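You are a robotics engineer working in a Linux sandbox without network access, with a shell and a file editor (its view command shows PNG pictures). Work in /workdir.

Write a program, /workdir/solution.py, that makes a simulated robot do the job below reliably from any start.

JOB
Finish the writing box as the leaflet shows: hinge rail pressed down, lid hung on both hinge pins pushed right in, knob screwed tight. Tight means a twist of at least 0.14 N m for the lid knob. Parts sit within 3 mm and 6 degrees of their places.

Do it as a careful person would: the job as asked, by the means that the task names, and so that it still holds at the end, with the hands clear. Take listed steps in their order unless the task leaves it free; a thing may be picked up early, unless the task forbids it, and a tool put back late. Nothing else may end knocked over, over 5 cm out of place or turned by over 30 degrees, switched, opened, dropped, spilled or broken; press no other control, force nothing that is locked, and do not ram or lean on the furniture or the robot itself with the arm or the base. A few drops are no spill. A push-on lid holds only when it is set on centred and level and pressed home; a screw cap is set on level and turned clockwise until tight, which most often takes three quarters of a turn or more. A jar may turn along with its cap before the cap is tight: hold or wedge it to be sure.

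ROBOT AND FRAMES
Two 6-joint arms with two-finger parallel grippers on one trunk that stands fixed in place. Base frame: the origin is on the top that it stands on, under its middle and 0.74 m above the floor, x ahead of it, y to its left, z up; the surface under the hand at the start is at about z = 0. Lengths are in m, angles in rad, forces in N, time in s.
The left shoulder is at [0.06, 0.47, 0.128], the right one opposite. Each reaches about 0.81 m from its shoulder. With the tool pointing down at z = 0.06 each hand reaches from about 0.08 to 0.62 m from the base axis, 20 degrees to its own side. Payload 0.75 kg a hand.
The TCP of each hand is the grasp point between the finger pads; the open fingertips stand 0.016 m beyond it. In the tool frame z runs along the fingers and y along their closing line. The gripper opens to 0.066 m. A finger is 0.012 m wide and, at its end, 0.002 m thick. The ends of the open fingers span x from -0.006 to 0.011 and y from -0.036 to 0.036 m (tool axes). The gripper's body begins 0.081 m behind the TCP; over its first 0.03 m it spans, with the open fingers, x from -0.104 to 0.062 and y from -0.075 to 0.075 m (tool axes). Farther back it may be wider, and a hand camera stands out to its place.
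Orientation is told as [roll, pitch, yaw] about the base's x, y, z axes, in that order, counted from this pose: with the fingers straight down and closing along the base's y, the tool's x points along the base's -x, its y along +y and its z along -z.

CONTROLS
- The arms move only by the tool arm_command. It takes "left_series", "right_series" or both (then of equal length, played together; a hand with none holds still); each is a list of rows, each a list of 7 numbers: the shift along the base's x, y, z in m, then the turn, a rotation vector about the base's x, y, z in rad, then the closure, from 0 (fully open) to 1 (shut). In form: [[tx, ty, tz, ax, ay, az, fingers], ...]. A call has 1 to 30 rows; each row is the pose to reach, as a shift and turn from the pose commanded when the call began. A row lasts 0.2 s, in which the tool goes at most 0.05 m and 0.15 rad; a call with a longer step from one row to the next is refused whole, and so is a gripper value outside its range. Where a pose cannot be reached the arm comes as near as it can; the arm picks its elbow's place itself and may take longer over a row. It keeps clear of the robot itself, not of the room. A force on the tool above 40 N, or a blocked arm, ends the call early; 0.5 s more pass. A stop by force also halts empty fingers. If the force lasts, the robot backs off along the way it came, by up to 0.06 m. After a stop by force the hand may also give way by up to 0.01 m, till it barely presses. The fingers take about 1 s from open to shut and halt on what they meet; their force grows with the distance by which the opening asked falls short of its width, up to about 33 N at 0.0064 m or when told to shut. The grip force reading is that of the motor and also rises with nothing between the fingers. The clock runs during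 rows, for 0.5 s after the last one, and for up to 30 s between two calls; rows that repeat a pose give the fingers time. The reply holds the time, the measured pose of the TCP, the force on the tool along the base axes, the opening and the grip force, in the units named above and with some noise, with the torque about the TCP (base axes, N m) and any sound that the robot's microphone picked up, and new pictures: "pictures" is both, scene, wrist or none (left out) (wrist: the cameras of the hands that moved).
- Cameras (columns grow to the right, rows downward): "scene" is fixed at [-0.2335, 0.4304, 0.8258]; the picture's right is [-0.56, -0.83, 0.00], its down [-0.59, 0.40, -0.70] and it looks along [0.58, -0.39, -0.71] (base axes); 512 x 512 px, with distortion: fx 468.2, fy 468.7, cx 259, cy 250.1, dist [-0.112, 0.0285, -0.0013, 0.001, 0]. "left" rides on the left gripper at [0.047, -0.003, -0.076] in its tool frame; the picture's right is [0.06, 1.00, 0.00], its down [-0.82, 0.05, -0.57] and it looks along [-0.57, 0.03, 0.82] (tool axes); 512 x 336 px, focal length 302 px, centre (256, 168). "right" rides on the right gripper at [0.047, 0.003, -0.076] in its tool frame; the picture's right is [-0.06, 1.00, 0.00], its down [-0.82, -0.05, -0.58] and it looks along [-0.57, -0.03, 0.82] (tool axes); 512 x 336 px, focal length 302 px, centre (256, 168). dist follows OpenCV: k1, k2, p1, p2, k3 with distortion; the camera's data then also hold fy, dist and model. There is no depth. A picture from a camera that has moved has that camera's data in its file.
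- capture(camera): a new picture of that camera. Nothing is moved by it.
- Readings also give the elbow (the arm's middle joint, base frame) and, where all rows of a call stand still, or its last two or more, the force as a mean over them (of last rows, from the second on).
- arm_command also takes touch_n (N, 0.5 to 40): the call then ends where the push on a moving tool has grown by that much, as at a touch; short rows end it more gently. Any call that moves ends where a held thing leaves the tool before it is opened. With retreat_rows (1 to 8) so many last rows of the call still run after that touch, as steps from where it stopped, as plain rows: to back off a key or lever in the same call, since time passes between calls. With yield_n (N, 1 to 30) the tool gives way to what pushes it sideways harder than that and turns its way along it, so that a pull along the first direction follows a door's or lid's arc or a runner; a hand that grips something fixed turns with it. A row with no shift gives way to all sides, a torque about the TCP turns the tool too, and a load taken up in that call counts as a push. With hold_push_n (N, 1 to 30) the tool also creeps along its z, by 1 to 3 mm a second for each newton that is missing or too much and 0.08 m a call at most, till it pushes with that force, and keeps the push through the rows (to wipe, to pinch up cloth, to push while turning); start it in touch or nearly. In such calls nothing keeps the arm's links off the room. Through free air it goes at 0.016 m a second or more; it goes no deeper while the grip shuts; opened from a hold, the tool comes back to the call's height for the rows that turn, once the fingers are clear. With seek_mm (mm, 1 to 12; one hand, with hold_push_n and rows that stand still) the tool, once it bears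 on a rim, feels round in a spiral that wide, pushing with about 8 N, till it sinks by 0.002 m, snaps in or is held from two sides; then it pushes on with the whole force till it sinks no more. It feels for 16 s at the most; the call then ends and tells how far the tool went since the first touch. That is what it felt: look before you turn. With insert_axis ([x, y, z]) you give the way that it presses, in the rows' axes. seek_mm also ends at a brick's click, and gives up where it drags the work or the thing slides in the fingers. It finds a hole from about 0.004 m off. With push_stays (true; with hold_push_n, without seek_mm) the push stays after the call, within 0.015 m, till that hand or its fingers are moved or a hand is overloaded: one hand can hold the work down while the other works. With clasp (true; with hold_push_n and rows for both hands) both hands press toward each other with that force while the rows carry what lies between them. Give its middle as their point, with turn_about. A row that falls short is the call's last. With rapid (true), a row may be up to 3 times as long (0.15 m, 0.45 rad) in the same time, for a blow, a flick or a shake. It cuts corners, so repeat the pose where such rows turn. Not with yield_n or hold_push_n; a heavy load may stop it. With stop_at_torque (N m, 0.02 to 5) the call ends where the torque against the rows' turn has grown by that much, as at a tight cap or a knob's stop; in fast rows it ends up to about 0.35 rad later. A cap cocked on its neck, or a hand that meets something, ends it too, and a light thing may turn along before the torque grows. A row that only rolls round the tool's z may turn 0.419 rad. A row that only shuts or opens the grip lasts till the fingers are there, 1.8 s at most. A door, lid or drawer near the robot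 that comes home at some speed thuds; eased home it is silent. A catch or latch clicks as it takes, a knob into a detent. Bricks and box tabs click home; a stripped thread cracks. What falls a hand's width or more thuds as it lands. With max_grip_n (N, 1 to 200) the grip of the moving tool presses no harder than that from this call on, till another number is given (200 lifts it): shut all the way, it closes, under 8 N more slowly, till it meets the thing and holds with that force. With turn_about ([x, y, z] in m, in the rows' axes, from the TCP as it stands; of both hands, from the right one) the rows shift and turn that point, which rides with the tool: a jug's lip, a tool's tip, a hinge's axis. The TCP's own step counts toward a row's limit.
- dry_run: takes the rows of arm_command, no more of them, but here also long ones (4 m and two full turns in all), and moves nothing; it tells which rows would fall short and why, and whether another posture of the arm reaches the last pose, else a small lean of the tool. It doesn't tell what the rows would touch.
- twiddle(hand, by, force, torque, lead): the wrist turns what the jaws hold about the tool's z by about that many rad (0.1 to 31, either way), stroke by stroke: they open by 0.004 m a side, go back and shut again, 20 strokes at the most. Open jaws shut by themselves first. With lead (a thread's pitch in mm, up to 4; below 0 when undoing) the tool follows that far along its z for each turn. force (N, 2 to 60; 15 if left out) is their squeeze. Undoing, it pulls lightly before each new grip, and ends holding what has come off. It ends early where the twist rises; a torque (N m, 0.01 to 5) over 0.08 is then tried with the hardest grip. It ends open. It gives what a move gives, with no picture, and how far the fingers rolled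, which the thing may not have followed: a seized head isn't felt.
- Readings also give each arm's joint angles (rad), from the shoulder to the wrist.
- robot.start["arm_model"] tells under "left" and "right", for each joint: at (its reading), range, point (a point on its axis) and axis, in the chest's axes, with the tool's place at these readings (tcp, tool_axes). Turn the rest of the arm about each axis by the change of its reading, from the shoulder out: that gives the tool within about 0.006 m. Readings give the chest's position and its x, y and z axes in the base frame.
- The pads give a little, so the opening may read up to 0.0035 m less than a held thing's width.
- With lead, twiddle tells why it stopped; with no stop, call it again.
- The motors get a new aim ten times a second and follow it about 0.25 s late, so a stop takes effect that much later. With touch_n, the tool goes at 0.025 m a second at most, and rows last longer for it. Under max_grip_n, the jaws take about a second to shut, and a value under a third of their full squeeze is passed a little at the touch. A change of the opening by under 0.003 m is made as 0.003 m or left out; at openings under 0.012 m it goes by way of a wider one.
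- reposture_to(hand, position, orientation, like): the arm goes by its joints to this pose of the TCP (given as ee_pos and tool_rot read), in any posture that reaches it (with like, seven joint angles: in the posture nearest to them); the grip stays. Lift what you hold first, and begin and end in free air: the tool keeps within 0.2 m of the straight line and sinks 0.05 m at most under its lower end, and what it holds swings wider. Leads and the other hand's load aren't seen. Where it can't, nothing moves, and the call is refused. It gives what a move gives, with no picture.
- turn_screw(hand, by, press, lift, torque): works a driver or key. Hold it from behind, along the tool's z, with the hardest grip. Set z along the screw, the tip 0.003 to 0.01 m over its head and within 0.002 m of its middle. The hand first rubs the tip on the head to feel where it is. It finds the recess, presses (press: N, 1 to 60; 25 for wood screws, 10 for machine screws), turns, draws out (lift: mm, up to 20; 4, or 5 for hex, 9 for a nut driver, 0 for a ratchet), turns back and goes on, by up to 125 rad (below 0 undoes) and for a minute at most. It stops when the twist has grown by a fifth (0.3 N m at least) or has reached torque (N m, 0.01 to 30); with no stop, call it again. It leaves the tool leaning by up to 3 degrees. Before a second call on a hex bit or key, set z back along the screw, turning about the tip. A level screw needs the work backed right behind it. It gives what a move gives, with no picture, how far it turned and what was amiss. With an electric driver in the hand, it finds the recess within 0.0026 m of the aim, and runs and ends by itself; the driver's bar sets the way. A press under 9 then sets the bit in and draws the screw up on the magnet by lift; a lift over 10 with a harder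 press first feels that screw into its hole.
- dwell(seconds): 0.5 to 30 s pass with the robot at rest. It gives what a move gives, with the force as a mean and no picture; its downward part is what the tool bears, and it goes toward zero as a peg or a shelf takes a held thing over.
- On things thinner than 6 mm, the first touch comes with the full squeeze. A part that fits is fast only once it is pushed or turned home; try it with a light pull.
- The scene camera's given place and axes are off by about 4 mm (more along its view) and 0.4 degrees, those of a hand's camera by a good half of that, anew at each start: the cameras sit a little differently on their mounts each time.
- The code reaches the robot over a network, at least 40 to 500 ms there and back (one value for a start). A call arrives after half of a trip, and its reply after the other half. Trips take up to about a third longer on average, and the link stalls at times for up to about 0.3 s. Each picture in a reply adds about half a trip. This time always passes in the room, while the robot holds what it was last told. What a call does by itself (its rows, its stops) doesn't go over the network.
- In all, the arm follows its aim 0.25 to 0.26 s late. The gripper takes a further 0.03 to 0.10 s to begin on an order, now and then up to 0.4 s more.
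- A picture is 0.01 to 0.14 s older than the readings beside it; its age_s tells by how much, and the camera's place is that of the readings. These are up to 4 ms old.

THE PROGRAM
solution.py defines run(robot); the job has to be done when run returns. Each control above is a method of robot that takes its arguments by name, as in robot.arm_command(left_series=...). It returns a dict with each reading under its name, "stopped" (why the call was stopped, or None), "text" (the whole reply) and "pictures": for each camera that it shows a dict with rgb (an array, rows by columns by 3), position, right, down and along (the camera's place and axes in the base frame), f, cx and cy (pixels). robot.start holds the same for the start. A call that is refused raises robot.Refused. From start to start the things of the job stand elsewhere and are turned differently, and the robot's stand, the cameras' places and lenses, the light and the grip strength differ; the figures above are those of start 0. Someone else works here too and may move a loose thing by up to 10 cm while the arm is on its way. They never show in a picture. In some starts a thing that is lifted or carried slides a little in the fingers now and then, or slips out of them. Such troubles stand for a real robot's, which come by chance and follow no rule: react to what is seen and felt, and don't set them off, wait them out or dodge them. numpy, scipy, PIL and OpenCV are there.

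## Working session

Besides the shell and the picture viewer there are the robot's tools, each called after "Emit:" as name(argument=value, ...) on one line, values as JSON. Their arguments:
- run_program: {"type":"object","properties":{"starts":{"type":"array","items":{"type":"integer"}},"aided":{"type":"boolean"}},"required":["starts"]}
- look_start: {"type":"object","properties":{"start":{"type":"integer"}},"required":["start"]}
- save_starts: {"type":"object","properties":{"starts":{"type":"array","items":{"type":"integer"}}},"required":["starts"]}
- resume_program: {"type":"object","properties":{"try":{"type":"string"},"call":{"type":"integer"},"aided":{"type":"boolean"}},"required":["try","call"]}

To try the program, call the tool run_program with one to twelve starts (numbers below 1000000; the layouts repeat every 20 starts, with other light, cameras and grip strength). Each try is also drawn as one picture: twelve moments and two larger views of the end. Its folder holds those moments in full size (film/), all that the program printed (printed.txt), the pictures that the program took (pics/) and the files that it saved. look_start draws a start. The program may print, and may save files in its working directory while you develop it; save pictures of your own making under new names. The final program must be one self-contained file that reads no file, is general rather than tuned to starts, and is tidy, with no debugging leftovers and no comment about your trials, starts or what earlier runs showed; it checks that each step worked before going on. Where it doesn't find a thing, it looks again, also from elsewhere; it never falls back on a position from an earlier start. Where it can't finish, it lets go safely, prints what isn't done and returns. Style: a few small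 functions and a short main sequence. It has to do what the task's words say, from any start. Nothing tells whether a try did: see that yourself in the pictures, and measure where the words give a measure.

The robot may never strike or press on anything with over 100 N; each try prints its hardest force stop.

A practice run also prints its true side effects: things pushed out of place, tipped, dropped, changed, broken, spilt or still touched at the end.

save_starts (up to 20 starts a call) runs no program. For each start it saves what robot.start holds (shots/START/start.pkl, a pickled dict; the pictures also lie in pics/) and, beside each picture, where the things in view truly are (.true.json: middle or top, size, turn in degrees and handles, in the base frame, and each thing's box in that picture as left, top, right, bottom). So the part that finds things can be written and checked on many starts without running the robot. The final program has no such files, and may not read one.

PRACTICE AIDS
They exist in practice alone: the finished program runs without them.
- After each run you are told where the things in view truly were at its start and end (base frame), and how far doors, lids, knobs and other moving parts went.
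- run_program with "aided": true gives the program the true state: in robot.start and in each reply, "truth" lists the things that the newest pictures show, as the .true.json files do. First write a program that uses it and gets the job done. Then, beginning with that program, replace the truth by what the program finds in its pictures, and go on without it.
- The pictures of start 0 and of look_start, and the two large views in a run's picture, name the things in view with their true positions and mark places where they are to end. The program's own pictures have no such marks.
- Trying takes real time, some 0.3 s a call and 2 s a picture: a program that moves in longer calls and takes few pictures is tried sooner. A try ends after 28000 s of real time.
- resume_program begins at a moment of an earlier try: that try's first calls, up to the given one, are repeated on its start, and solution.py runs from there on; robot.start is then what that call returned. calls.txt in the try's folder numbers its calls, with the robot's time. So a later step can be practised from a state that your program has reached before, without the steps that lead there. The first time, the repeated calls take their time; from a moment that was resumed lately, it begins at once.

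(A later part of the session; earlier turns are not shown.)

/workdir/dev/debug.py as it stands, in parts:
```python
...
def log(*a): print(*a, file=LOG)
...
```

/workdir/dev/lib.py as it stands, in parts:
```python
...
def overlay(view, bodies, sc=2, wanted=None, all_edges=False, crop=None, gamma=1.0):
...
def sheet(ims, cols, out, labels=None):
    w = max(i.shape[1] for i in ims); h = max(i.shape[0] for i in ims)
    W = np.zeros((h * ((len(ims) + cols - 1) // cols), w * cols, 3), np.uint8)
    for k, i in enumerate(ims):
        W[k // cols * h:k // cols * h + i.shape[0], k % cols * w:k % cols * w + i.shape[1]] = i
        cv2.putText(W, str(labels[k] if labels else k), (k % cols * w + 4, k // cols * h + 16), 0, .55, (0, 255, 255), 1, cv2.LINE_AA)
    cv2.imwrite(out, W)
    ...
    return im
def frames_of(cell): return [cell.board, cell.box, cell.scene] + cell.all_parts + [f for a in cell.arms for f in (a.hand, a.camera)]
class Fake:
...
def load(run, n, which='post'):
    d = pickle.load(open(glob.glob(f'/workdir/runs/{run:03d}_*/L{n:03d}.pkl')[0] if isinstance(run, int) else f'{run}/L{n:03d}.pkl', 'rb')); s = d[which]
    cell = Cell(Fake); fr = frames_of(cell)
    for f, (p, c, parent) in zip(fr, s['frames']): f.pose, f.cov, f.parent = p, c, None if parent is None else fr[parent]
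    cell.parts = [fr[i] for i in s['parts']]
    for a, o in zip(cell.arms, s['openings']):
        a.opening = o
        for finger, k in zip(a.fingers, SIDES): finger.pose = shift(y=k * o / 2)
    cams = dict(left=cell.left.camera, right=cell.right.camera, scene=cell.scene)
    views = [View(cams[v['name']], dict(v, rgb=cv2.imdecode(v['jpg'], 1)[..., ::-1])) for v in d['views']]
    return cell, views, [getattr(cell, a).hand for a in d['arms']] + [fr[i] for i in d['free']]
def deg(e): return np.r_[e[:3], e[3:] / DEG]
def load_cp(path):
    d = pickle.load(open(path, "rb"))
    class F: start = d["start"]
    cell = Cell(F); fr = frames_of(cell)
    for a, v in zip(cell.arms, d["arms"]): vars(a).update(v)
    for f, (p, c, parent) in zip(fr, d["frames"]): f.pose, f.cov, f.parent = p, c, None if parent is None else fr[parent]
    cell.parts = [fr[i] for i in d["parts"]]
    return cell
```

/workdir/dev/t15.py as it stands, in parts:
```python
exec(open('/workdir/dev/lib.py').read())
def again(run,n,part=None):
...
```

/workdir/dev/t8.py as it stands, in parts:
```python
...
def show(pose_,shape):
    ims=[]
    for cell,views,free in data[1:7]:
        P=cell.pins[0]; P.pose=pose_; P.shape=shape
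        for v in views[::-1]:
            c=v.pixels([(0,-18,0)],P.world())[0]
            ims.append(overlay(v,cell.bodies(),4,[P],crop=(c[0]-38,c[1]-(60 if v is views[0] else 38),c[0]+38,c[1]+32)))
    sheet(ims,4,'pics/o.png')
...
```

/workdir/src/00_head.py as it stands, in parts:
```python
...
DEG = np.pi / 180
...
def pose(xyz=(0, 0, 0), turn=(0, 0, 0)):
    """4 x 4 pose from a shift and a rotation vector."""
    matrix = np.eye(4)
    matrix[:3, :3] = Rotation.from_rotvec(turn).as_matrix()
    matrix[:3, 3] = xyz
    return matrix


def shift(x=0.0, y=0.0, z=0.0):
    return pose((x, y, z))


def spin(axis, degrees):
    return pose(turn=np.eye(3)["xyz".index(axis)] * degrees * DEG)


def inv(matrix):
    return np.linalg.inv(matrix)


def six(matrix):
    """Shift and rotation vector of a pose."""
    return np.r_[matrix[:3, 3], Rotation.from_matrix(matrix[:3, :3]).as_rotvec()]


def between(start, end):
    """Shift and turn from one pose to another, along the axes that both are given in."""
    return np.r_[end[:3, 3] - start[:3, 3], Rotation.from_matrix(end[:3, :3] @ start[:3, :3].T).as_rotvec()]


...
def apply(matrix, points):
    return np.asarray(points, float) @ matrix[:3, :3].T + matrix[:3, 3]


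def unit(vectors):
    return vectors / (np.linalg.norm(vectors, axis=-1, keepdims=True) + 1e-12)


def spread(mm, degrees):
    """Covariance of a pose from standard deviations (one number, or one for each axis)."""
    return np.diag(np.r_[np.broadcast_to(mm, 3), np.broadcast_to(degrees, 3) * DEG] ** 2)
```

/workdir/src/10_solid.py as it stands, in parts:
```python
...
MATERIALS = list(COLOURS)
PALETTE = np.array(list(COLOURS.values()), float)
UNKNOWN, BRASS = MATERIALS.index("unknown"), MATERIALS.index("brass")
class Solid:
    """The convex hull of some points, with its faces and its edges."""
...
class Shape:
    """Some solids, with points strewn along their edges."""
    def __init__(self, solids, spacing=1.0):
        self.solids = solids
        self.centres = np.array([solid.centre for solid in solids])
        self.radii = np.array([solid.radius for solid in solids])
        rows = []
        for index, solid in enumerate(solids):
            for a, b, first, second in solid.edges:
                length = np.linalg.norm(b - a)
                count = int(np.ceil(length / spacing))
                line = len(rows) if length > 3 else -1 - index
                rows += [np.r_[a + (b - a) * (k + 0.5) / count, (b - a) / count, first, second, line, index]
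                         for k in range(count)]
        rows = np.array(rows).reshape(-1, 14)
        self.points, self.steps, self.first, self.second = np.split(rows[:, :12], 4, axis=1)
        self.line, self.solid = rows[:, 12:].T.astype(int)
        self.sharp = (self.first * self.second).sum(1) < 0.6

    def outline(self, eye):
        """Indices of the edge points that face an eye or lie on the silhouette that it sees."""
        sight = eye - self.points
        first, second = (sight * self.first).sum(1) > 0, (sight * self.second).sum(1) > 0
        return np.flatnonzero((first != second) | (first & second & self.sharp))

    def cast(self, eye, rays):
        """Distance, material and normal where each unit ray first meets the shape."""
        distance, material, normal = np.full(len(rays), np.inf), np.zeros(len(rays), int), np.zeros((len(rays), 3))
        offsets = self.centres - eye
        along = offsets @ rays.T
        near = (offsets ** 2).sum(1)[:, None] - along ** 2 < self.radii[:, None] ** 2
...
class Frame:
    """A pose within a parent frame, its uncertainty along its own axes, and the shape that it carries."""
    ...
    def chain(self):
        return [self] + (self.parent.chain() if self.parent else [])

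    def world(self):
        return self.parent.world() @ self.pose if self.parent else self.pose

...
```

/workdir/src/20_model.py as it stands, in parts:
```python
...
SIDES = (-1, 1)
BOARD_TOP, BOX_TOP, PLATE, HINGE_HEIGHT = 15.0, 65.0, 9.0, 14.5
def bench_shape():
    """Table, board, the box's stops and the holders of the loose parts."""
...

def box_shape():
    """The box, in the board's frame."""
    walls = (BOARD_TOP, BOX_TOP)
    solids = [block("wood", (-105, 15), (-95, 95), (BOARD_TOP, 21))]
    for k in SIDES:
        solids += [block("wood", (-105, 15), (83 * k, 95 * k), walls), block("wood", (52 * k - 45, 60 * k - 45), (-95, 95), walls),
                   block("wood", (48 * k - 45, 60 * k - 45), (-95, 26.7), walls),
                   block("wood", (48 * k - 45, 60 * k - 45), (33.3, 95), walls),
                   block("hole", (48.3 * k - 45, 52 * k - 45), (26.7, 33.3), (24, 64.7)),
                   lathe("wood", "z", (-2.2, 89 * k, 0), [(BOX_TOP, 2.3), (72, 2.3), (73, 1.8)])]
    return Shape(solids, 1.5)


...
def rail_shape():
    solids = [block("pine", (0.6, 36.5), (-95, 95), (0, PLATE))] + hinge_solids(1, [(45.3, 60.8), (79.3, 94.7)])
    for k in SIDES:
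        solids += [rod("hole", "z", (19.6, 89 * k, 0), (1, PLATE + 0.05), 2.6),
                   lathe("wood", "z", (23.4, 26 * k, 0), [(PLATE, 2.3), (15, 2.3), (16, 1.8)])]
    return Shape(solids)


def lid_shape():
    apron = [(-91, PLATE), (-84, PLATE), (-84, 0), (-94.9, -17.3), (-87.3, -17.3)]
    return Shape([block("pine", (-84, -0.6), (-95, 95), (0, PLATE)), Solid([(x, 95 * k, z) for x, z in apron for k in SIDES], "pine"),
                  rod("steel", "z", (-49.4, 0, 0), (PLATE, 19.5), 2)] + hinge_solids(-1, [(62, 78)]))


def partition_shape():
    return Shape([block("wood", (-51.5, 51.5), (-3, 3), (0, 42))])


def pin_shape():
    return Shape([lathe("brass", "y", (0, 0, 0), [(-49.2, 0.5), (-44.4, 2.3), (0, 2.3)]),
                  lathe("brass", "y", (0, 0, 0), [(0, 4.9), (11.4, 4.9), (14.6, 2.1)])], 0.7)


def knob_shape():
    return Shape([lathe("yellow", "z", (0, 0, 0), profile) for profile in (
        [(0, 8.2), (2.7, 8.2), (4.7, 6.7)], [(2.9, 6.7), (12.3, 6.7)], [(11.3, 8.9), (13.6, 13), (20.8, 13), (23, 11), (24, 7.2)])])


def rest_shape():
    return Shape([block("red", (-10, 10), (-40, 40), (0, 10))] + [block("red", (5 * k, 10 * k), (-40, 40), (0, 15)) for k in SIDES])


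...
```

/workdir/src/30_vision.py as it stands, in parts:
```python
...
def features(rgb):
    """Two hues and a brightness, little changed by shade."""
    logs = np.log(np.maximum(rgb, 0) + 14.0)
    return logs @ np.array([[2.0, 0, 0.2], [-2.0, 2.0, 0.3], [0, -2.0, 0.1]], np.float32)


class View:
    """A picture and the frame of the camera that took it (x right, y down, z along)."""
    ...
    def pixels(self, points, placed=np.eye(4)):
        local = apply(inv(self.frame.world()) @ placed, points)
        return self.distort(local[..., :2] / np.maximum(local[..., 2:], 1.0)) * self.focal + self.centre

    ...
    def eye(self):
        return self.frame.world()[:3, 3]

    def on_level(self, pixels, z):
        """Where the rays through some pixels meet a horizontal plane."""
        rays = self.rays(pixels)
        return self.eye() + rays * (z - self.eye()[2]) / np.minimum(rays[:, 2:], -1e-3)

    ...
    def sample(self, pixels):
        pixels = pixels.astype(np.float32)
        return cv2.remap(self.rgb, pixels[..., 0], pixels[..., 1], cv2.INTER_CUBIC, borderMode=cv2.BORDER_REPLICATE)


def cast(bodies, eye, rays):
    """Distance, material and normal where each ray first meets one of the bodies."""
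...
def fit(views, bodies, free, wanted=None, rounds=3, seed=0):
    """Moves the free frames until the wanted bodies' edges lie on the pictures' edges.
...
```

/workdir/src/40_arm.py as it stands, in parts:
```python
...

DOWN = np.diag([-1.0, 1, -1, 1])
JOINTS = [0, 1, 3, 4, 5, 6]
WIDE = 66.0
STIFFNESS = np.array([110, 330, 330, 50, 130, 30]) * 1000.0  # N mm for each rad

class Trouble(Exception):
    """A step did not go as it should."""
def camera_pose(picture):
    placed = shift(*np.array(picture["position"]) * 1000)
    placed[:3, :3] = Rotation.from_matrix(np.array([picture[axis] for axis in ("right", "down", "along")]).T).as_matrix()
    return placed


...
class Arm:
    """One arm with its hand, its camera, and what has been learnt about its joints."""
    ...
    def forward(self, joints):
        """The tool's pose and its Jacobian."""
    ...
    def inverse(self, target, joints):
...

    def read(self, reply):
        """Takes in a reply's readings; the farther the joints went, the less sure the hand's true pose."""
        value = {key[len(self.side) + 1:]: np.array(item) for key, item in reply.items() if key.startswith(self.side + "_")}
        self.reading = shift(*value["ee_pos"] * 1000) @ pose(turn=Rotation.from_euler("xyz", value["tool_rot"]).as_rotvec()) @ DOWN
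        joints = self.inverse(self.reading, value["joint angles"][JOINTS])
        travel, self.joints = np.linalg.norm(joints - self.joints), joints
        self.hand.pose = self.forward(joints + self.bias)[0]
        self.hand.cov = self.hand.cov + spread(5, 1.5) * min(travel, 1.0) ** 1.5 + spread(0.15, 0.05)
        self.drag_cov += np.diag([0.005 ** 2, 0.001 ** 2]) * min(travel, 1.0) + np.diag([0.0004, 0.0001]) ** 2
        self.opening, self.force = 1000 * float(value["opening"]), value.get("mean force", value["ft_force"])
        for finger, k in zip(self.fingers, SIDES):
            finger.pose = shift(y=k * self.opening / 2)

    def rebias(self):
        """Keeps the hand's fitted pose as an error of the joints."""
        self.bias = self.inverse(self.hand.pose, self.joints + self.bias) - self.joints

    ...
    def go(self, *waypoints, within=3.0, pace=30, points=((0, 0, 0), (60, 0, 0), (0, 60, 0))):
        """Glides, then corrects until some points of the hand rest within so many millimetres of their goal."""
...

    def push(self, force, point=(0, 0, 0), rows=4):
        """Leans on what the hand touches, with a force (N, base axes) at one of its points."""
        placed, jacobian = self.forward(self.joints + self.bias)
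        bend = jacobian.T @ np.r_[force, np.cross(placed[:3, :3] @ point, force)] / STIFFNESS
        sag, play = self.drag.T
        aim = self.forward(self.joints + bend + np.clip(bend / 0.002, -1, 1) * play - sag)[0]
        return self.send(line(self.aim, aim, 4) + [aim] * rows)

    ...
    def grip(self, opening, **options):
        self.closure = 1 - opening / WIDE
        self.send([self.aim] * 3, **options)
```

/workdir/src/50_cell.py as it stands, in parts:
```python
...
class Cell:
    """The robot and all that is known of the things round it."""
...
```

```bash
cd /workdir && cp -r src /tmp/src_old && python3 - <<'E'
import re
p='src/00_head.py'; s=open(p).read()
s=s.replace('''def spread(mm, degrees):
    """Covariance of a pose from standard deviations (one number, or one for each axis)."""
    return np.diag(np.r_[np.broadcast_to(mm, 3), np.broadcast_to(degrees, 3) * DEG] ** 2)
''','''def spread(mm, degrees, placed=np.eye(4)):
    """Covariance along a pose's own axes, from standard deviations (one number, or one for each axis of its parent)."""
    turn = np.kron(np.eye(2), placed[:3, :3])
    return turn.T @ np.diag(np.r_[np.broadcast_to(mm, 3), np.broadcast_to(degrees, 3) * DEG] ** 2) @ turn


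DOWN = np.diag([-1.0, 1, -1, 1])


def hand_at(xyz, yaw=0.0, lean=0.0):
    """A hand's pose: at yaw 0 its camera faces along x; leaning points the fingers that way."""
    return shift(*xyz) @ spin("z", yaw) @ spin("y", -lean) @ DOWN


def pads_at(xyz, yaw, lean):
    """The pose of a hand that holds a point near the ends of its pads."""
    return hand_at(xyz, yaw, lean) @ shift(-2.5, 0, -10)


def tips_at(xyz, yaw, lean):
    """The pose of a hand whose fingertips reach down to a point."""
    return shift(z=5 * abs(np.sin(lean * DEG))) @ hand_at(xyz, yaw, lean) @ shift(-3.1, 0, -15.6)


def eye_at(target, yaw, dip, distance):
    """The pose of a hand whose camera looks at a point, dip degrees downward."""
    return hand_at(target, yaw, 55 - dip) @ shift(0.57 * distance - 47, 0, 76 - 0.82 * distance)
''')
open(p,'w').write(s)

p='src/10_solid.py'; s=open(p).read()
s=s.replace('''        self.sharp = (self.first * self.second).sum(1) < 0.6
''','''        self.sharp = (self.first * self.second).sum(1) < 0.6
        self.corners = np.vstack([solid.points for solid in solids])
        self.probes = np.vstack([self.corners, self.points[::3]])
        self.middle = (self.corners.min(0) + self.corners.max(0)) / 2

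    def distance(self, points, limit=30.0):
        """About how far the nearest of some points is from the shape, up to a limit; below zero if inside."""
        points = points[((points > self.corners.min(0) - limit) & (points < self.corners.max(0) + limit)).all(1)]
        for solid in self.solids:
            near = points[((points - solid.centre) ** 2).sum(1) < (solid.radius + max(limit, 0)) ** 2]
            limit = (near @ solid.planes[:, :3].T + solid.planes[:, 3]).max(1).min(initial=limit)
        return limit
''')
s=s.rstrip()+'''

    def gap(self, other):
        """About how far apart two frames' shapes are."""
        relative = inv(other.world()) @ self.world()
        return min(other.shape.distance(apply(relative, self.shape.probes)), self.shape.distance(apply(inv(relative), other.shape.probes)))
'''
open(p,'w').write(s)

p='src/20_model.py'; s=open(p).read()
s=s.lstrip('\n'); s='\n\n'+s
s=s.replace('''def box_shape():''','''def leaflet_shape():
    """The room that the leaflet's stand may take behind the board."""
    return Shape([Solid([(x, y, z) for x, z in ((170, 0), (260, 270), (400, 270), (400, 0)) for y in (-350, 250)], "unknown")])


def box_shape():''')
open(p,'w').write(s)

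p='src/40_arm.py'; s=open(p).read()
s=s.replace("DOWN = np.diag([-1.0, 1, -1, 1])\n","")
s=s.replace('''    def read(self, reply):''','''    def solve(self, target):
        """The joint angles for a pose with the elbow up and the wrist unwound, or None if it is out of reach."""
        out = target[:3, 3] - 200 * target[:3, 2] - self.pivots[0]
        azimuth = np.arctan2(out[1], out[0])
        seed = np.array([azimuth, 0.2, 1.3, 0, 1.5, 0])
        seed[5] = six(inv(self.forward(seed)[0]) @ target)[5]
        joints = self.inverse(target, seed)
        joints[5] = (joints[5] + np.pi) % (2 * np.pi) - np.pi
        inside = (joints > self.limits[:, 0] + MARGINS).all() and (joints < self.limits[:, 1] - MARGINS).all()
        return joints if inside and np.abs(between(self.forward(joints)[0], target)).max() < 0.01 else None

    def read(self, reply):''')
s=s.replace('''WIDE = 66.0
''','''MARGINS = np.array([0.1, 0.08, 0.3, 1.4, 0.08, 0.25])  # kept from the ends of the joints' ranges
WIDE = 66.0
''')
open(p,'w').write(s)
E
cat > /tmp/k.py <<'E'
import sys; sys.path.insert(0,'dev')
from lib import *
c=Cell(Fake); L=c.left
print(L.zero,L.limits,L.pivots,L.axes,L.tool)
for j3 in (0.03,0.2,0.33,0.5,0.8,1.3):
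    T=L.forward(np.array([0,0.2,j3,0,1.5,0]))[0]; print(j3,np.linalg.norm(T[:3,3]-200*T[:3,2]-L.pivots[1]))
for yaw in (-170,-90,0,90,150): print(yaw,L.solve(hand_at((300,200,80),yaw,20)))
E
sed -i '/^def hand_at/,/^def share/{/^def share/!d}' src/50_cell.py; python3 /tmp/k.py
```

```text
[ 0.49 -0.23  1.34  0.    2.04  0.48] [[-3.05  3.05]
 [-1.82  1.22]
 [ 0.03  3.11]
 [-3.05  3.05]
 [-1.83  2.2 ]
 [-3.05  3.05]] [[ 60.2 470.   80. ]
 [ 60.2 470.  128. ]
 [ 52.  474.3 433.7]
 [211.  390.6 521.7]
 [290.4 348.7 565.6]
 [289.3 349.3 460.9]] [[ 0.    0.   -1.  ]
 [ 0.47  0.88  0.  ]
 [ 0.47  0.88  0.  ]
 [-0.79  0.42 -0.44]
 [ 0.47  0.88 -0.  ]
 [ 0.01 -0.01  1.  ]] [[ -1.    -0.    -0.01 288.3 ]
 [ -0.     1.     0.01 349.8 ]
 [  0.01   0.01  -1.   365.9 ]
 [  0.     0.     0.     1.  ]]
0.03 603.6637952509615
0.2 605.7656753959644
0.33 604.4215948894945
0.5 598.8147505515238
0.8 578.4170881093326
1.3 515.9165150168509
-170 [ 0.7   0.26  1.78  0.27  1.34 -2.36]
-90 [ 0.7   0.    2.13  0.37  0.81 -1.1 ]
0 [ 1.    0.02  2.11 -0.39  0.86  1.24]
90 [ 0.95  0.29  1.72 -0.2   1.41  2.58]
150 None
```

```bash
cd /workdir && python3 - <<'E'
p='src/40_arm.py'; s=open(p).read()
s=s.replace('''        azimuth = np.arctan2(out[1], out[0])
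        seed = np.array([azimuth, 0.2, 1.3, 0, 1.5, 0])
        seed[5] = six(inv(self.forward(seed)[0]) @ target)[5]
''','''        seed = np.array([-np.arctan2(out[1], out[0]), 0.2, 1.4, 0, 1.54, 0])
        seed[5] = between(self.forward(seed)[0], target)[5]
''')
s=s.replace("[0.1, 0.08, 0.3, 1.4, 0.08, 0.25]","[0.1, 0.08, 0.5, 1.4, 0.08, 0.25]")
s=s.replace('''    def push(self, force''','''    def travel(self, target, level=125, within=3.0):
        """Goes up to a level, across with the wrist turning the way that it can, and down to a pose."""
        start, end = (shift(z=max(level - placed[2, 3], 0)) @ placed for placed in (self.hand.pose, target))
        joints = self.solve(target)
        if joints is None:
            raise Trouble(f"the {self.side} arm cannot reach where it has to")
        middle = self.forward((self.joints + joints) / 2)[0]
        middle[:3, 3] = (start[:3, 3] + end[:3, 3]) / 2
        self.go(start, middle, end, target, within=within, pace=35)

    def push(self, force''')
open(p,'w').write(s)
E
python3 /tmp/k.py | tail -5
cat > src/25_parts.py <<'E'


# ---------------------------------------------------------------- the parts: where they lie, where they go, how they are held

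class Part(Frame):
    """A loose part. Its seat is given in the box's frame; its grasps, the best first, and its marks in its own.

    Twins are the turns after which it looks the same; rests are the ways in which it can lie.
    """

    def __init__(self, name, shape, seat, marks, width, grasps, twins=(0,), rests=(("x", 0),)):
        super().__init__(name, None, np.eye(4), shape)
        self.seat, self.marks, self.width, self.grasps = seat, np.array(marks, float), width, grasps
        self.twins, self.rests = [spin("z", twin) for twin in twins], [spin(*rest) for rest in rests]
        self.materials = sorted({solid.material for solid in shape.solids} - {MATERIALS.index("hole")})


def make_parts():
    hinge = shift(-21.8, 0, BOX_TOP)
    partition = Part("partition", partition_shape(), shift(-45, 30, 21), [(-51, 0, 0), (51, 0, 0)], 6,
                     [hand_at((x, 0, 34), 0, lean) for lean in (0, 15, -15) for x in (-25, 0)], (0, 180), [("x", 0), ("x", 90)])
    rail = Part("hinge rail", rail_shape(), hinge, [(19.6, -89, 0), (19.6, 89, 0)], 36,
                [hand_at((18.5, 0, 17), yaw, lean) for yaw, lean in ((90, 25), (90, 12), (90, 0), (-90, -20), (-90, -8))],
                rests=[("y", 0), ("y", 165), ("y", 90)])
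    lid = Part("lid", lid_shape(), hinge, [(0, -70, 0), (0, 70, 0)], 4,
               [pads_at((-49.4, 0, 16), 60 + turn, lean) for turn in (0, 20, -20, 40, 60, -40, 80, -60, 100, 120, -80, 140)
                for lean in (12, 0, -12)], rests=[("y", 0), ("y", 11), ("y", 180)])
    pins = [Part(name, pin_shape(), hinge @ spin("z", yaw) @ shift(0, 94.7, HINGE_HEIGHT), [(0, -49, 0), (0, -20, 0)], 9.8,
                 [tips_at((0, 8, -4.6), -90, lean) for lean in (22, 12, 32)], rests=[("x", 3.3)])
            for name, yaw in (("left pin", 0), ("right pin", 180))]
    knob = Part("knob", knob_shape(), hinge @ shift(-49.4, 0, PLATE), [(0, 0, 0), (0, 0, 24)], 26,
                [hand_at((0, 0, 22), yaw, lean) for lean in (8, 18, 28) for yaw in (-70, -90)], range(0, 360, 15),
                [("x", 0), ("x", 180), ("x", 72)])
    rest = Part("pen rest", rest_shape(), hinge @ shift(23.4, 0, PLATE), [(0, -26, 0), (0, 26, 0)], 20,
                [tips_at((0, 0, 1.5), -90, lean) for lean in (20, 30, 10)], (0, 180), [("y", 0), ("y", 90), ("y", 180)])
    return [partition, rail, lid, *pins, knob, rest]
E
cat > src/50_cell.py <<'E'


# ---------------------------------------------------------------- the workplace

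HOLDERS = {"partition": shift(-65, 290, 18), "hinge rail": shift(66.2, -250, 27.2), "left pin": shift(30.4, 216.4, 33.3),
           "right pin": shift(90.2, 171.6, 33.3) @ spin("z", 180), "pen rest": shift(90, 302.3, 23)}


def share(tally, body):
    """How many of a body's edge points were found in all views, and what share of them that is."""
    found, sought = sum((count for (_, seen), count in tally.items() if seen is body), np.zeros(2))
    return found, found / max(sought, 1)


class Cell:
    """The robot and all that is known of the things round it. A part without a parent frame has yet to be found."""

    def __init__(self, robot):
        self.robot = robot
        self.left, self.right = self.arms = [Arm(self, side) for side in ("left", "right")]
        self.scene = Frame("scene", None, camera_pose(robot.start["pictures"]["scene"]), cov=spread((3, 3, 6), 0.3))
        self.board = Frame("board", None, np.eye(4), bench_shape())
        self.box = Frame("box", self.board, np.eye(4), box_shape())
        self.leaflet = Frame("leaflet", self.board, np.eye(4), leaflet_shape())
        self.parts = self.partition, self.rail, self.lid, *self.pins, self.knob, self.rest = make_parts()
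        for part in self.parts:
            if part.name in HOLDERS:
                part.parent, part.pose = self.board, HOLDERS[part.name]
                part.cov = spread((1, 1, 0.5), (1, 1, 1))

    def call(self, control, **arguments):
        reply = self.reply = getattr(self.robot, control)(**arguments)
        for arm in self.arms:
            arm.read(reply)
        return reply

    def view(self, camera):
        return View(camera, self.robot.capture(camera=camera.name)["pictures"][camera.name])

    def things(self):
        return [self.board, self.box] + [part for part in self.parts if part.parent]

    def bodies(self):
        return self.things() + [frame for arm in self.arms for frame in (arm.hand, *arm.fingers)]

    def other(self, arm):
        return self.left if arm is self.right else self.right

    def look(self, arms, parts=(), rounds=3):
        """Fits some hands, the box, which has play between its stops, and some parts to new pictures from those hands."""
        self.views = [self.view(arm.camera) for arm in arms]
        self.box.cov = spread((0.6, 0.6, 0.02), (0.01, 0.01, 0.3))
        tally = fit(self.views, self.bodies(), [arm.hand for arm in arms] + [self.box, *parts], self.things(), rounds)
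        for arm in arms:
            arm.rebias()
        return tally


def outline(x, y, gap):
    """Points round a rectangle with these half sides, and the outward direction at each."""
    rows = [(along, y * k, 0, 0, k, 0) for along in np.arange(gap - x, x, gap) for k in SIDES]
    rows += [(x * k, along, 0, k, 0, 0) for along in np.arange(gap - y, y, gap) for k in SIDES]
    return np.split(np.array(rows, float), 2, axis=1)


def find_board(cell, view):
    """Places the board where it stands out warm from the table and the box bright from the board; tells if that fits."""
    centres = np.array([(x, y, 0) for x in range(180, 480, 6) for y in range(-180, 180, 6)])
    (edge, outward), (rim, beyond) = outline(160, 360, 25), outline(54, 89, 10)
    pairs = [(edge - 12 * outward + (0, 0, 8), edge + 12 * outward + (0, 0, 8), (1, 0, -1)),
             (rim + (-45, 0, BOX_TOP), rim + 30 * beyond + (-45, 0, 40), (0.5, 0.5, 0))]
    best = []
    for yaw in range(-24, 25, 3):
        scores = 0
        for *points, weights in pairs:
            inner, outer = (np.log(view.sample(view.pixels(centres[:, None] + apply(spin("z", yaw), p))).clip(0) + 10) for p in points)
            scores = scores + np.clip((inner - outer) @ weights, -0.2, 0.6).sum(1)
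        best.append((scores.max(), yaw, *centres[scores.argmax(), :2]))
    _, yaw, x, y = max(best)
    cell.board.pose, cell.board.cov = shift(x, y) @ spin("z", yaw), spread((10, 10, 0.01), (0.001, 0.001, 2))
    tally = fit([view], cell.bodies(), [cell.board], [cell.board, cell.box], rounds=4)
    return share(tally, cell.board)[1] + share(tally, cell.box)[1] > 1.0


def calibrate_camera(arm):
    """Finds how the camera sits on the hand, from the outlines of the fingers at two openings."""
    views, fingers = [], []
    for opening in (WIDE, 40):
        arm.grip(opening)
        views.append(arm.cell.view(arm.camera))
        fingers.append([Frame("finger", arm.hand, finger.pose, finger.shape) for finger in arm.fingers])
    arm.grip(WIDE)
    for view, pair in zip(views, fingers):
        fit([view], arm.cell.things() + pair, [arm.camera], pair, rounds=4)
E
cat > src/60_search.py <<'E'


# ---------------------------------------------------------------- finding a part that may be anywhere

class Relief:
    """The height of all that is known to stand on the table, in the board's frame."""

    def __init__(self, cell):
        grid = np.stack(np.meshgrid(np.arange(-300, 201, 4), np.arange(-500, 501, 4), [0], indexing="ij"), -1)[:, :, 0]
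        eye = np.array([0, 0, 1e5])
        standing = [thing for thing in cell.things() if cell.board in thing.chain()]
        rays = unit(apply(cell.board.pose, grid.reshape(-1, 3)) - eye)
        self.heights = (eye[2] + cast(standing, eye, rays)[0] * rays[:, 2]).reshape(grid.shape[:2])

    def under(self, points):
        cells = np.clip(np.round((points[:, :2] + (300, 500)) / 4).astype(int), 0, np.array(self.heights.shape) - 1)
        return self.heights[cells[:, 0], cells[:, 1]]


def stray_patches(cell, view, part):
    """Masks of the largest patches that have a part's colours where something else should show."""
    grid = np.stack(np.meshgrid(*(np.arange(1, size, 3) for size in view.size)), -1)
    rays = view.rays(grid.reshape(-1, 2))
    distance, material, _ = cast(cell.bodies(), view.eye(), rays)
    x, y, _ = apply(inv(cell.board.pose), view.eye() + rays * np.minimum(distance, 1e4)[:, None]).T
    material = np.where((x > -300) & (x < 175) & (np.abs(y) < 500), material, UNKNOWN).reshape(grid.shape[:2]).astype(np.uint8)
    material = cv2.resize(material, tuple(view.size), interpolation=cv2.INTER_NEAREST)
    colour, palette = features(view.rgb), features(PALETTE)
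    known = np.isin(material, [MATERIALS.index(name) for name in ("board", "wood", "pine")])
    if not known.any():
        return []
    misfit = np.linalg.norm(colour[:, :, None] - np.median((colour - palette[material])[known], axis=0) - palette, axis=3)
    nearby = np.stack([cv2.dilate((material == k).astype(np.uint8), np.ones((7, 7))) for k in range(len(palette))], 2) > 0
    stray = (misfit[..., part.materials].min(2) + 0.05 < np.where(nearby, misfit, 9).min(2)) & ~nearby[..., UNKNOWN]
    count, labels, stats, _ = cv2.connectedComponentsWithStats(cv2.morphologyEx(stray.astype(np.uint8), cv2.MORPH_CLOSE, np.ones((3, 3))))
    return [labels == k for k in 1 + np.argsort(-stats[1:, cv2.CC_STAT_AREA])[:8] if stats[k, cv2.CC_STAT_AREA] > 20]


def lay(cell, relief, view, part, turn, pixel):
    """Sets a part, turned so, down on what lies behind a pixel; on uneven ground its height and tilt are in doubt."""
    probes = apply(turn, part.shape.probes - part.shape.middle)
    height = BOARD_TOP - probes[:, 2].min()
    for _ in range(3):
        middle = apply(inv(cell.board.pose), view.on_level([pixel], height)[0])
        ground = relief.under(middle + probes * 0.8)
        height = (height + 3 * (ground - probes[:, 2]).max()) / 4
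    part.pose = shift(*middle) @ turn @ shift(*-part.shape.middle)
    part.cov = spread((5, 5, 1), (1, 1, 10), part.pose) if np.ptp(ground) < 1 else spread(8, 9)


def overlap(view, part, patch):
    """How well a part's outline and a patch cover each other."""
    drawn = np.zeros(patch.shape, np.uint8)
    cv2.fillConvexPoly(drawn, cv2.convexHull(view.pixels(part.shape.corners, part.world()).round().clip(-2000, 2000).astype(np.int32)), 1)
    return np.count_nonzero(drawn & patch) / np.count_nonzero(drawn | patch)


def recognise(cell, view, part):
    """Tries a part on the stray patches of a view in all ways that it can lie; keeps the best and tells how good it is."""
    part.parent = None
    relief, patches = Relief(cell), stray_patches(cell, view, part)
    part.parent, guesses, results = cell.board, [], [(0, None, None)]
    for patch in patches:
        pixel = np.argwhere(patch).mean(0)[::-1]
        for rest in part.rests:
            for half in (0, 180)[:1 if len(part.twins) == 2 else 2]:
                tried = []
                for yaw in range(half, half + 180, 15):
                    lay(cell, relief, view, part, spin("z", yaw) @ rest, pixel)
                    tried.append((overlap(view, part, patch), part.pose, part.cov, patch))
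                guesses.append(max(tried, key=lambda guess: guess[0]))
    for cover, part.pose, part.cov, patch in sorted(guesses, key=lambda guess: -guess[0])[:8]:
        if cover > 0.2:
            found, portion = share(fit([view], cell.bodies(), [part], [part], rounds=4), part)
            results.append((portion * found / (found + 8) * np.sqrt(overlap(view, part, patch)), part.pose, part.cov))
    quality, *best = max(results, key=lambda result: result[0])
    if quality > 0:
        part.pose, part.cov = best
    return quality
E
python3 - <<'E'
p='/workdir/dev/lib.py'; s=open(p).read()
s=s.replace("cell.all_parts","cell.parts").replace("    cell.parts = [fr[i] for i in s['parts']]\n","    for p in cell.parts:\n        if 'parts' in s and fr.index(p) not in s['parts']: p.parent = None\n").replace('''    cell.parts = [fr[i] for i in d["parts"]]\n''','')
open(p,'w').write(s)
E
cat > dev/t20.py <<'E'
import sys; sys.path.insert(0,'/workdir/dev')
from lib import *
ims=[]
for s in map(int,sys.argv[1:]):
    class F: start=pickle.load(open(f'/workdir/shots/{s}/start.pkl','rb'))
    cell=Cell(F); v=View(cell.scene,F.start['pictures']['scene']); ok=find_board(cell,v)
    T={t['name']:t for t in json.load(open(glob.glob(f'/workdir/shots/{s}/pics/*scene*.true.json')[0]))['things']}
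    o=np.array(T["box partition"]["centre"]) * 1000 - [-65, 290, 39]
    for part,name in ((cell.lid,'box lid'),(cell.knob,'lid knob')):
        t0=time.time(); q=recognise(cell,v,part)
        t=T.get(name); mid=apply(part.pose,part.shape.middle)
        print(s,ok,name,'q %.2f t %.1f'%(q,time.time()-t0), deg(six(part.pose))[3:], 'err', mid-(np.array(t['centre'])*1000-o) if t else None, t and (t['yaw']+90,t['tilt']))
        if q==0: part.parent=None
    ims.append(overlay(v,cell.bodies(),2,[p for p in (cell.lid,cell.knob) if p.parent] or None)[250:900,150:])
sheet(ims,3,'/workdir/pics/o.png')
E
python3 dev/t20.py $(seq 0 19)
```

```text
-170 [ 0.7   0.26  1.78  0.27  1.34 -2.36]
-90 [ 0.7   0.    2.13  0.37  0.81 -1.1 ]
0 [ 1.    0.02  2.11 -0.39  0.86  1.24]
90 [ 0.95  0.29  1.72 -0.2   1.41  2.58]
150 None
0 True box lid q 0.71 t 1.1 [ -0.96   0.6  175.98] err [ 0.52 -2.03 -0.85] (176.0, 0)
0 True lid knob q 0.48 t 0.5 [179.58  -9.65   0.1 ] err [ 4.27 -1.59  0.01] (70.0, 0)
1 True box lid q 0.00 t 0.6 [-180.    0.    0.] err [-15.44 503.89  29.78] (0.0, 0)
1 True lid knob q 0.64 t 0.4 [  1.55 179.69  -0.2 ] err [ 4.47 -1.02 -0.04] (-85.0, 0)
2 True box lid q 0.00 t 0.6 [-8.64  8.64 89.7 ] err [-57.1  530.57  -9.97] (131.0, 11)
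2 True lid knob q 0.60 t 0.5 [0.   0.06 1.67] err [-0.31  0.72 -0.14] (150.0, 0)
3 True box lid q 0.76 t 1.3 [1.53 1.   0.41] err [ 0.76 -2.74 -4.85] (0.0, 0)
3 True lid knob q 0.51 t 0.3 [-0.21 -0.25  1.47] err [ 3.31 -2.63 -0.02] (-56.0, 0)
4 True box lid q 0.00 t 0.7 [  0.   0. 150.] err [ 15.66 514.51  22.37] (193.0, 0)
4 True lid knob q 0.61 t 0.5 [   0.25   -0.16 -179.27] err [ 1.67 -0.08 -0.13] (148.0, 0)
5 True box lid q 0.00 t 0.6 [-142.8   109.58    0.  ] err [-31.86 377.91   4.01] (0.0, 0)
5 True lid knob q 0.53 t 0.5 [ -0.22  -0.08 177.47] err [ 0.76  1.02 -0.14] (0.0, 0)
6 True box lid q 0.80 t 1.5 [ 0.02 -0.05  0.18] err [ 0.39  2.37 -3.69] (0.0, 0)
6 True lid knob q 0.44 t 0.4 [  5.74 102.79 141.37] err [ 0.29 -1.77 -0.43] (135.0, 0)
7 True box lid q 0.86 t 1.1 [ 14.09  12.98 -79.39] err [ 1.21  0.95 -0.84] (-81.0, 19)
7 True lid knob q 0.48 t 0.4 [  3.9  103.68 142.77] err [-0.14  2.26 -0.4 ] (-54.0, 0)
8 True box lid q 0.20 t 1.3 [ -93.61 -139.49   34.05] err [-7.58 56.19  7.05] (0.0, 0)
8 True lid knob q 0.49 t 0.4 [0.03 0.03 1.81] err [ 0.53 -0.56 -0.32] (56.0, 0)
9 True box lid q 0.80 t 1.1 [-1.11 -0.51  0.05] err [ 2.89  6.34 -8.97] (0.0, 0)
9 True lid knob q 0.57 t 0.4 [  0.1    0.03 175.44] err [-0.4  -2.58 -0.17] (69.0, 0)
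10 True box lid q 0.22 t 1.1 [-128.12 -123.28   -6.3 ] err [ 61.9  647.57 -20.15] (19.0, 0)
10 True lid knob q 0.53 t 0.4 [ 0.04  0.08 -0.8 ] err [-0.92 -1.01 -0.25] (59.0, 0)
11 True box lid q 0.00 t 0.7 [ 0.  0. 90.] err [  8.64 447.36  11.13] (108.0, 3)
11 True lid knob q 0.59 t 0.4 [ 0.05 -0.17 -3.25] err [-0.02  1.18 -0.17] (261.0, 0)
12 True box lid q 0.08 t 1.4 [ 126.31 -128.18   -0.52] err [ 14.6  687.39 -17.6 ] (181.0, 0)
12 True lid knob q 0.37 t 0.4 [   0.09   -0.01 -178.9 ] err [ 0.32  0.23 -0.07] (-18.0, 0)
13 True box lid q 0.49 t 1.0 [170.29  -9.93  10.85] err [-3.49 11.99  4.76] (0.0, 0)
13 True lid knob q 0.55 t 0.6 [  0.38   0.03 179.3 ] err [ 1.73  0.2  -0.21] (245.0, 0)
14 True box lid q 0.21 t 1.2 [ -0.08   0.05 -82.64] err [ 37.85 640.7  -18.12] (0.0, 0)
14 True lid knob q 0.46 t 0.4 [  0.17   0.1  177.96] err [-0.06 -0.93 -0.19] (46.0, 0)
15 True box lid q 0.13 t 1.3 [-16.29   0.4  170.42] err [-211.65  643.66  -26.34] (0.0, 0)
15 True lid knob q 0.52 t 0.3 [   0.07    0.01 -178.64] err [-1.6  -1.94 -0.19] (193.0, 0)
16 True box lid q 0.00 t 0.6 [  0.   0. 165.] err [ 40.99 528.41   9.94] (109.0, 8)
16 True lid knob q 0.54 t 0.4 [-0.15 -0.02 -0.18] err [ 0.07 -0.37 -0.16] (13.0, 0)
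17 True box lid q 0.00 t 0.8 [109.58 142.8   -0.  ] err [127.44  77.43  18.28] (19.0, 3)
17 True lid knob q 0.51 t 0.4 [-179.87   -2.92   -0.13] err [3.49 2.75 0.04] (168.0, 0)
18 True box lid q 0.15 t 1.4 [-17.49 -11.86  -3.21] err [  -0.88 -141.99   12.36] (-84.0, 15)
18 True lid knob q 0.47 t 0.4 [ 0.04  0.07 -2.03] err [-1.3  -1.56 -0.19] (79.0, 0)
19 True box lid q 0.24 t 1.2 [ 6.48 -2.1  96.28] err [24.08 64.7  -3.4 ] (183.0, 3)
19 True lid knob q 0.57 t 0.4 [71.96  4.    5.55] err [-0.14  0.79 -0.09] (264.0, 0)
```

```bash
cd /workdir && cat > dev/t21.py <<'E'
import sys; sys.path.insert(0,'/workdir/dev')
from lib import *
ims=[]
for s in map(int,sys.argv[1:]):
    class F: start=pickle.load(open(f'/workdir/shots/{s}/start.pkl','rb'))
    cell=Cell(F); v=View(cell.scene,F.start['pictures']['scene']); ok=find_board(cell,v)
    im=np.ascontiguousarray(v.rgb[...,::-1].clip(0,255).astype(np.uint8))
    for p in stray_patches(cell,v,cell.lid): im[p]=im[p]//2+np.array([127,0,127],np.uint8)
    ims.append(im[100:450,80:])
sheet(ims,4,'/workdir/pics/o.png',sys.argv[1:])
E
python3 dev/t21.py 0 1 2 4 5 8 10 11 12 14 16 18
```

```text
(no output)
```

View /workdir/pics/o.png

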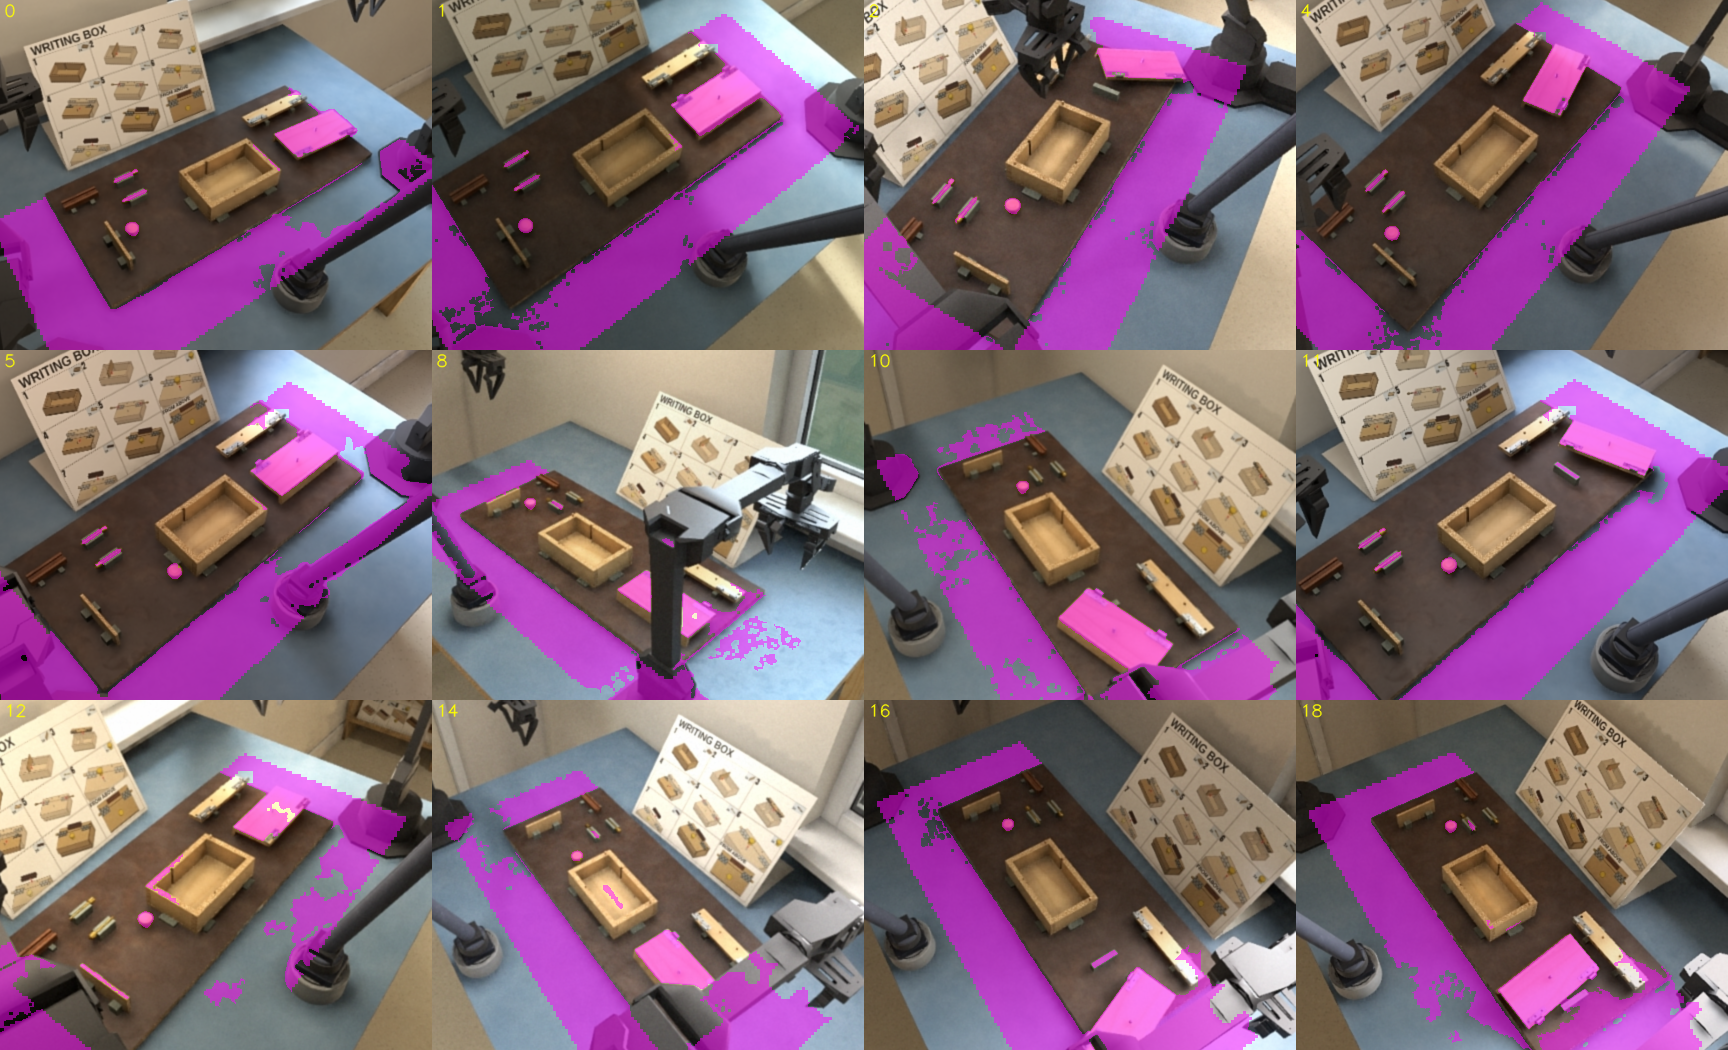

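```bash
cd /workdir && python3 - <<'E'
p='src/60_search.py'; s=open(p).read()
a=s.index('    colour, palette = features'); b=s.index('    count, labels, stats')
s=s[:a]+'''    colour, palette = features(view.rgb), features(PALETTE)
    known = np.isin(material, [MATERIALS.index(name) for name in ("board", "wood")])
    if not known.any():
        return []
    palette += np.median((colour - palette[material])[known], axis=0)
    misfit = np.linalg.norm(colour - palette[part.shape.solids[0].material], axis=2) + 0.05
    stray = misfit < np.linalg.norm(colour - palette[MATERIALS.index("finger")], axis=2)
    for k in np.unique(material):
        shown = np.median(colour[material == k], axis=0) if (material == k).sum() > 3000 else palette[k]
        explained = (np.linalg.norm(colour - shown, axis=2) < misfit) | (k == UNKNOWN)
        stray &= ~explained | (cv2.dilate((material == k).astype(np.uint8), np.ones((7, 7))) == 0)
'''+s[b:]
open(p,'w').write(s)
p='src/25_parts.py'; s=open(p).read()
s=s.replace('''        self.materials = sorted({solid.material for solid in shape.solids} - {MATERIALS.index("hole")})\n''','')
open(p,'w').write(s)
E
python3 dev/t21.py 0 1 2 4 5 8 10 11 12 14 16 18;cp pics/o.png pics/o2.png; python3 dev/t20.py $(seq 0 19) | grep "box lid"
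```

```text
0 True box lid q 0.69 t 0.8 [ -1.63   1.27 175.8 ] err [ 4.29 -7.49 -6.8 ] (176.0, 0)
1 True box lid q 0.82 t 0.8 [1.87 0.5  0.81] err [-1.36 -1.3  -0.16] (0.0, 0)
2 True box lid q 0.73 t 0.8 [-10.49  -9.54 129.64] err [-0.74 -0.23  0.77] (131.0, 11)
3 True box lid q 0.71 t 0.8 [-0.33 -0.21 -0.34] err [ 1.15 -1.4  -5.72] (0.0, 0)
4 True box lid q 0.81 t 0.8 [   0.8    -1.23 -167.04] err [-0.7  -1.77  1.98] (193.0, 0)
5 True box lid q 0.66 t 0.8 [-0.13  0.3  -0.29] err [ 1.45 -2.48 -9.35] (0.0, 0)
6 True box lid q 0.78 t 0.9 [ 0.08 -0.05  0.23] err [ 0.35  2.34 -3.53] (0.0, 0)
7 True box lid q 0.81 t 0.7 [ 16.37  12.88 -80.01] err [ 3.63  5.24 -6.98] (-81.0, 19)
8 True box lid q 0.20 t 1.0 [ -9.72  32.54 -82.67] err [ 9.1  50.81 -2.58] (0.0, 0)
9 True box lid q 0.74 t 0.7 [-1.13 -0.44  0.08] err [ 2.82  6.26 -8.78] (0.0, 0)
10 True box lid q 0.73 t 0.8 [-0.2  -0.29 18.78] err [ 1.39  2.03 -3.45] (19.0, 0)
11 True box lid q 0.75 t 0.9 [  1.88  -3.96 108.53] err [  6.33  -2.95 -13.68] (108.0, 3)
12 True box lid q 0.54 t 1.0 [   3.27   18.95 -172.42] err [  6.59  16.16 -15.99] (181.0, 0)
13 True box lid q 0.45 t 0.6 [170.16 -10.23  10.42] err [-7.38  9.82  9.01] (0.0, 0)
14 True box lid q 0.51 t 0.7 [171.25  -7.53  -3.5 ] err [ 2.33 44.44  4.88] (0.0, 0)
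15 True box lid q 0.51 t 0.7 [2.26 0.3  1.54] err [  5.58   5.92 -11.87] (0.0, 0)
16 True box lid q 0.44 t 0.8 [-136.14   96.19   20.42] err [21.57  2.59 33.8 ] (109.0, 8)
17 True box lid q 0.29 t 0.8 [167.52  10.76  11.58] err [-18.34  41.78   8.1 ] (19.0, 3)
18 True box lid q 0.82 t 0.8 [  7.13   8.47 -83.81] err [ 3.68  2.79 -7.9 ] (-84.0, 15)
19 True box lid q 0.18 t 0.8 [124.86 128.68  10.53] err [ 12.42 -46.66   7.75] (183.0, 3)
```

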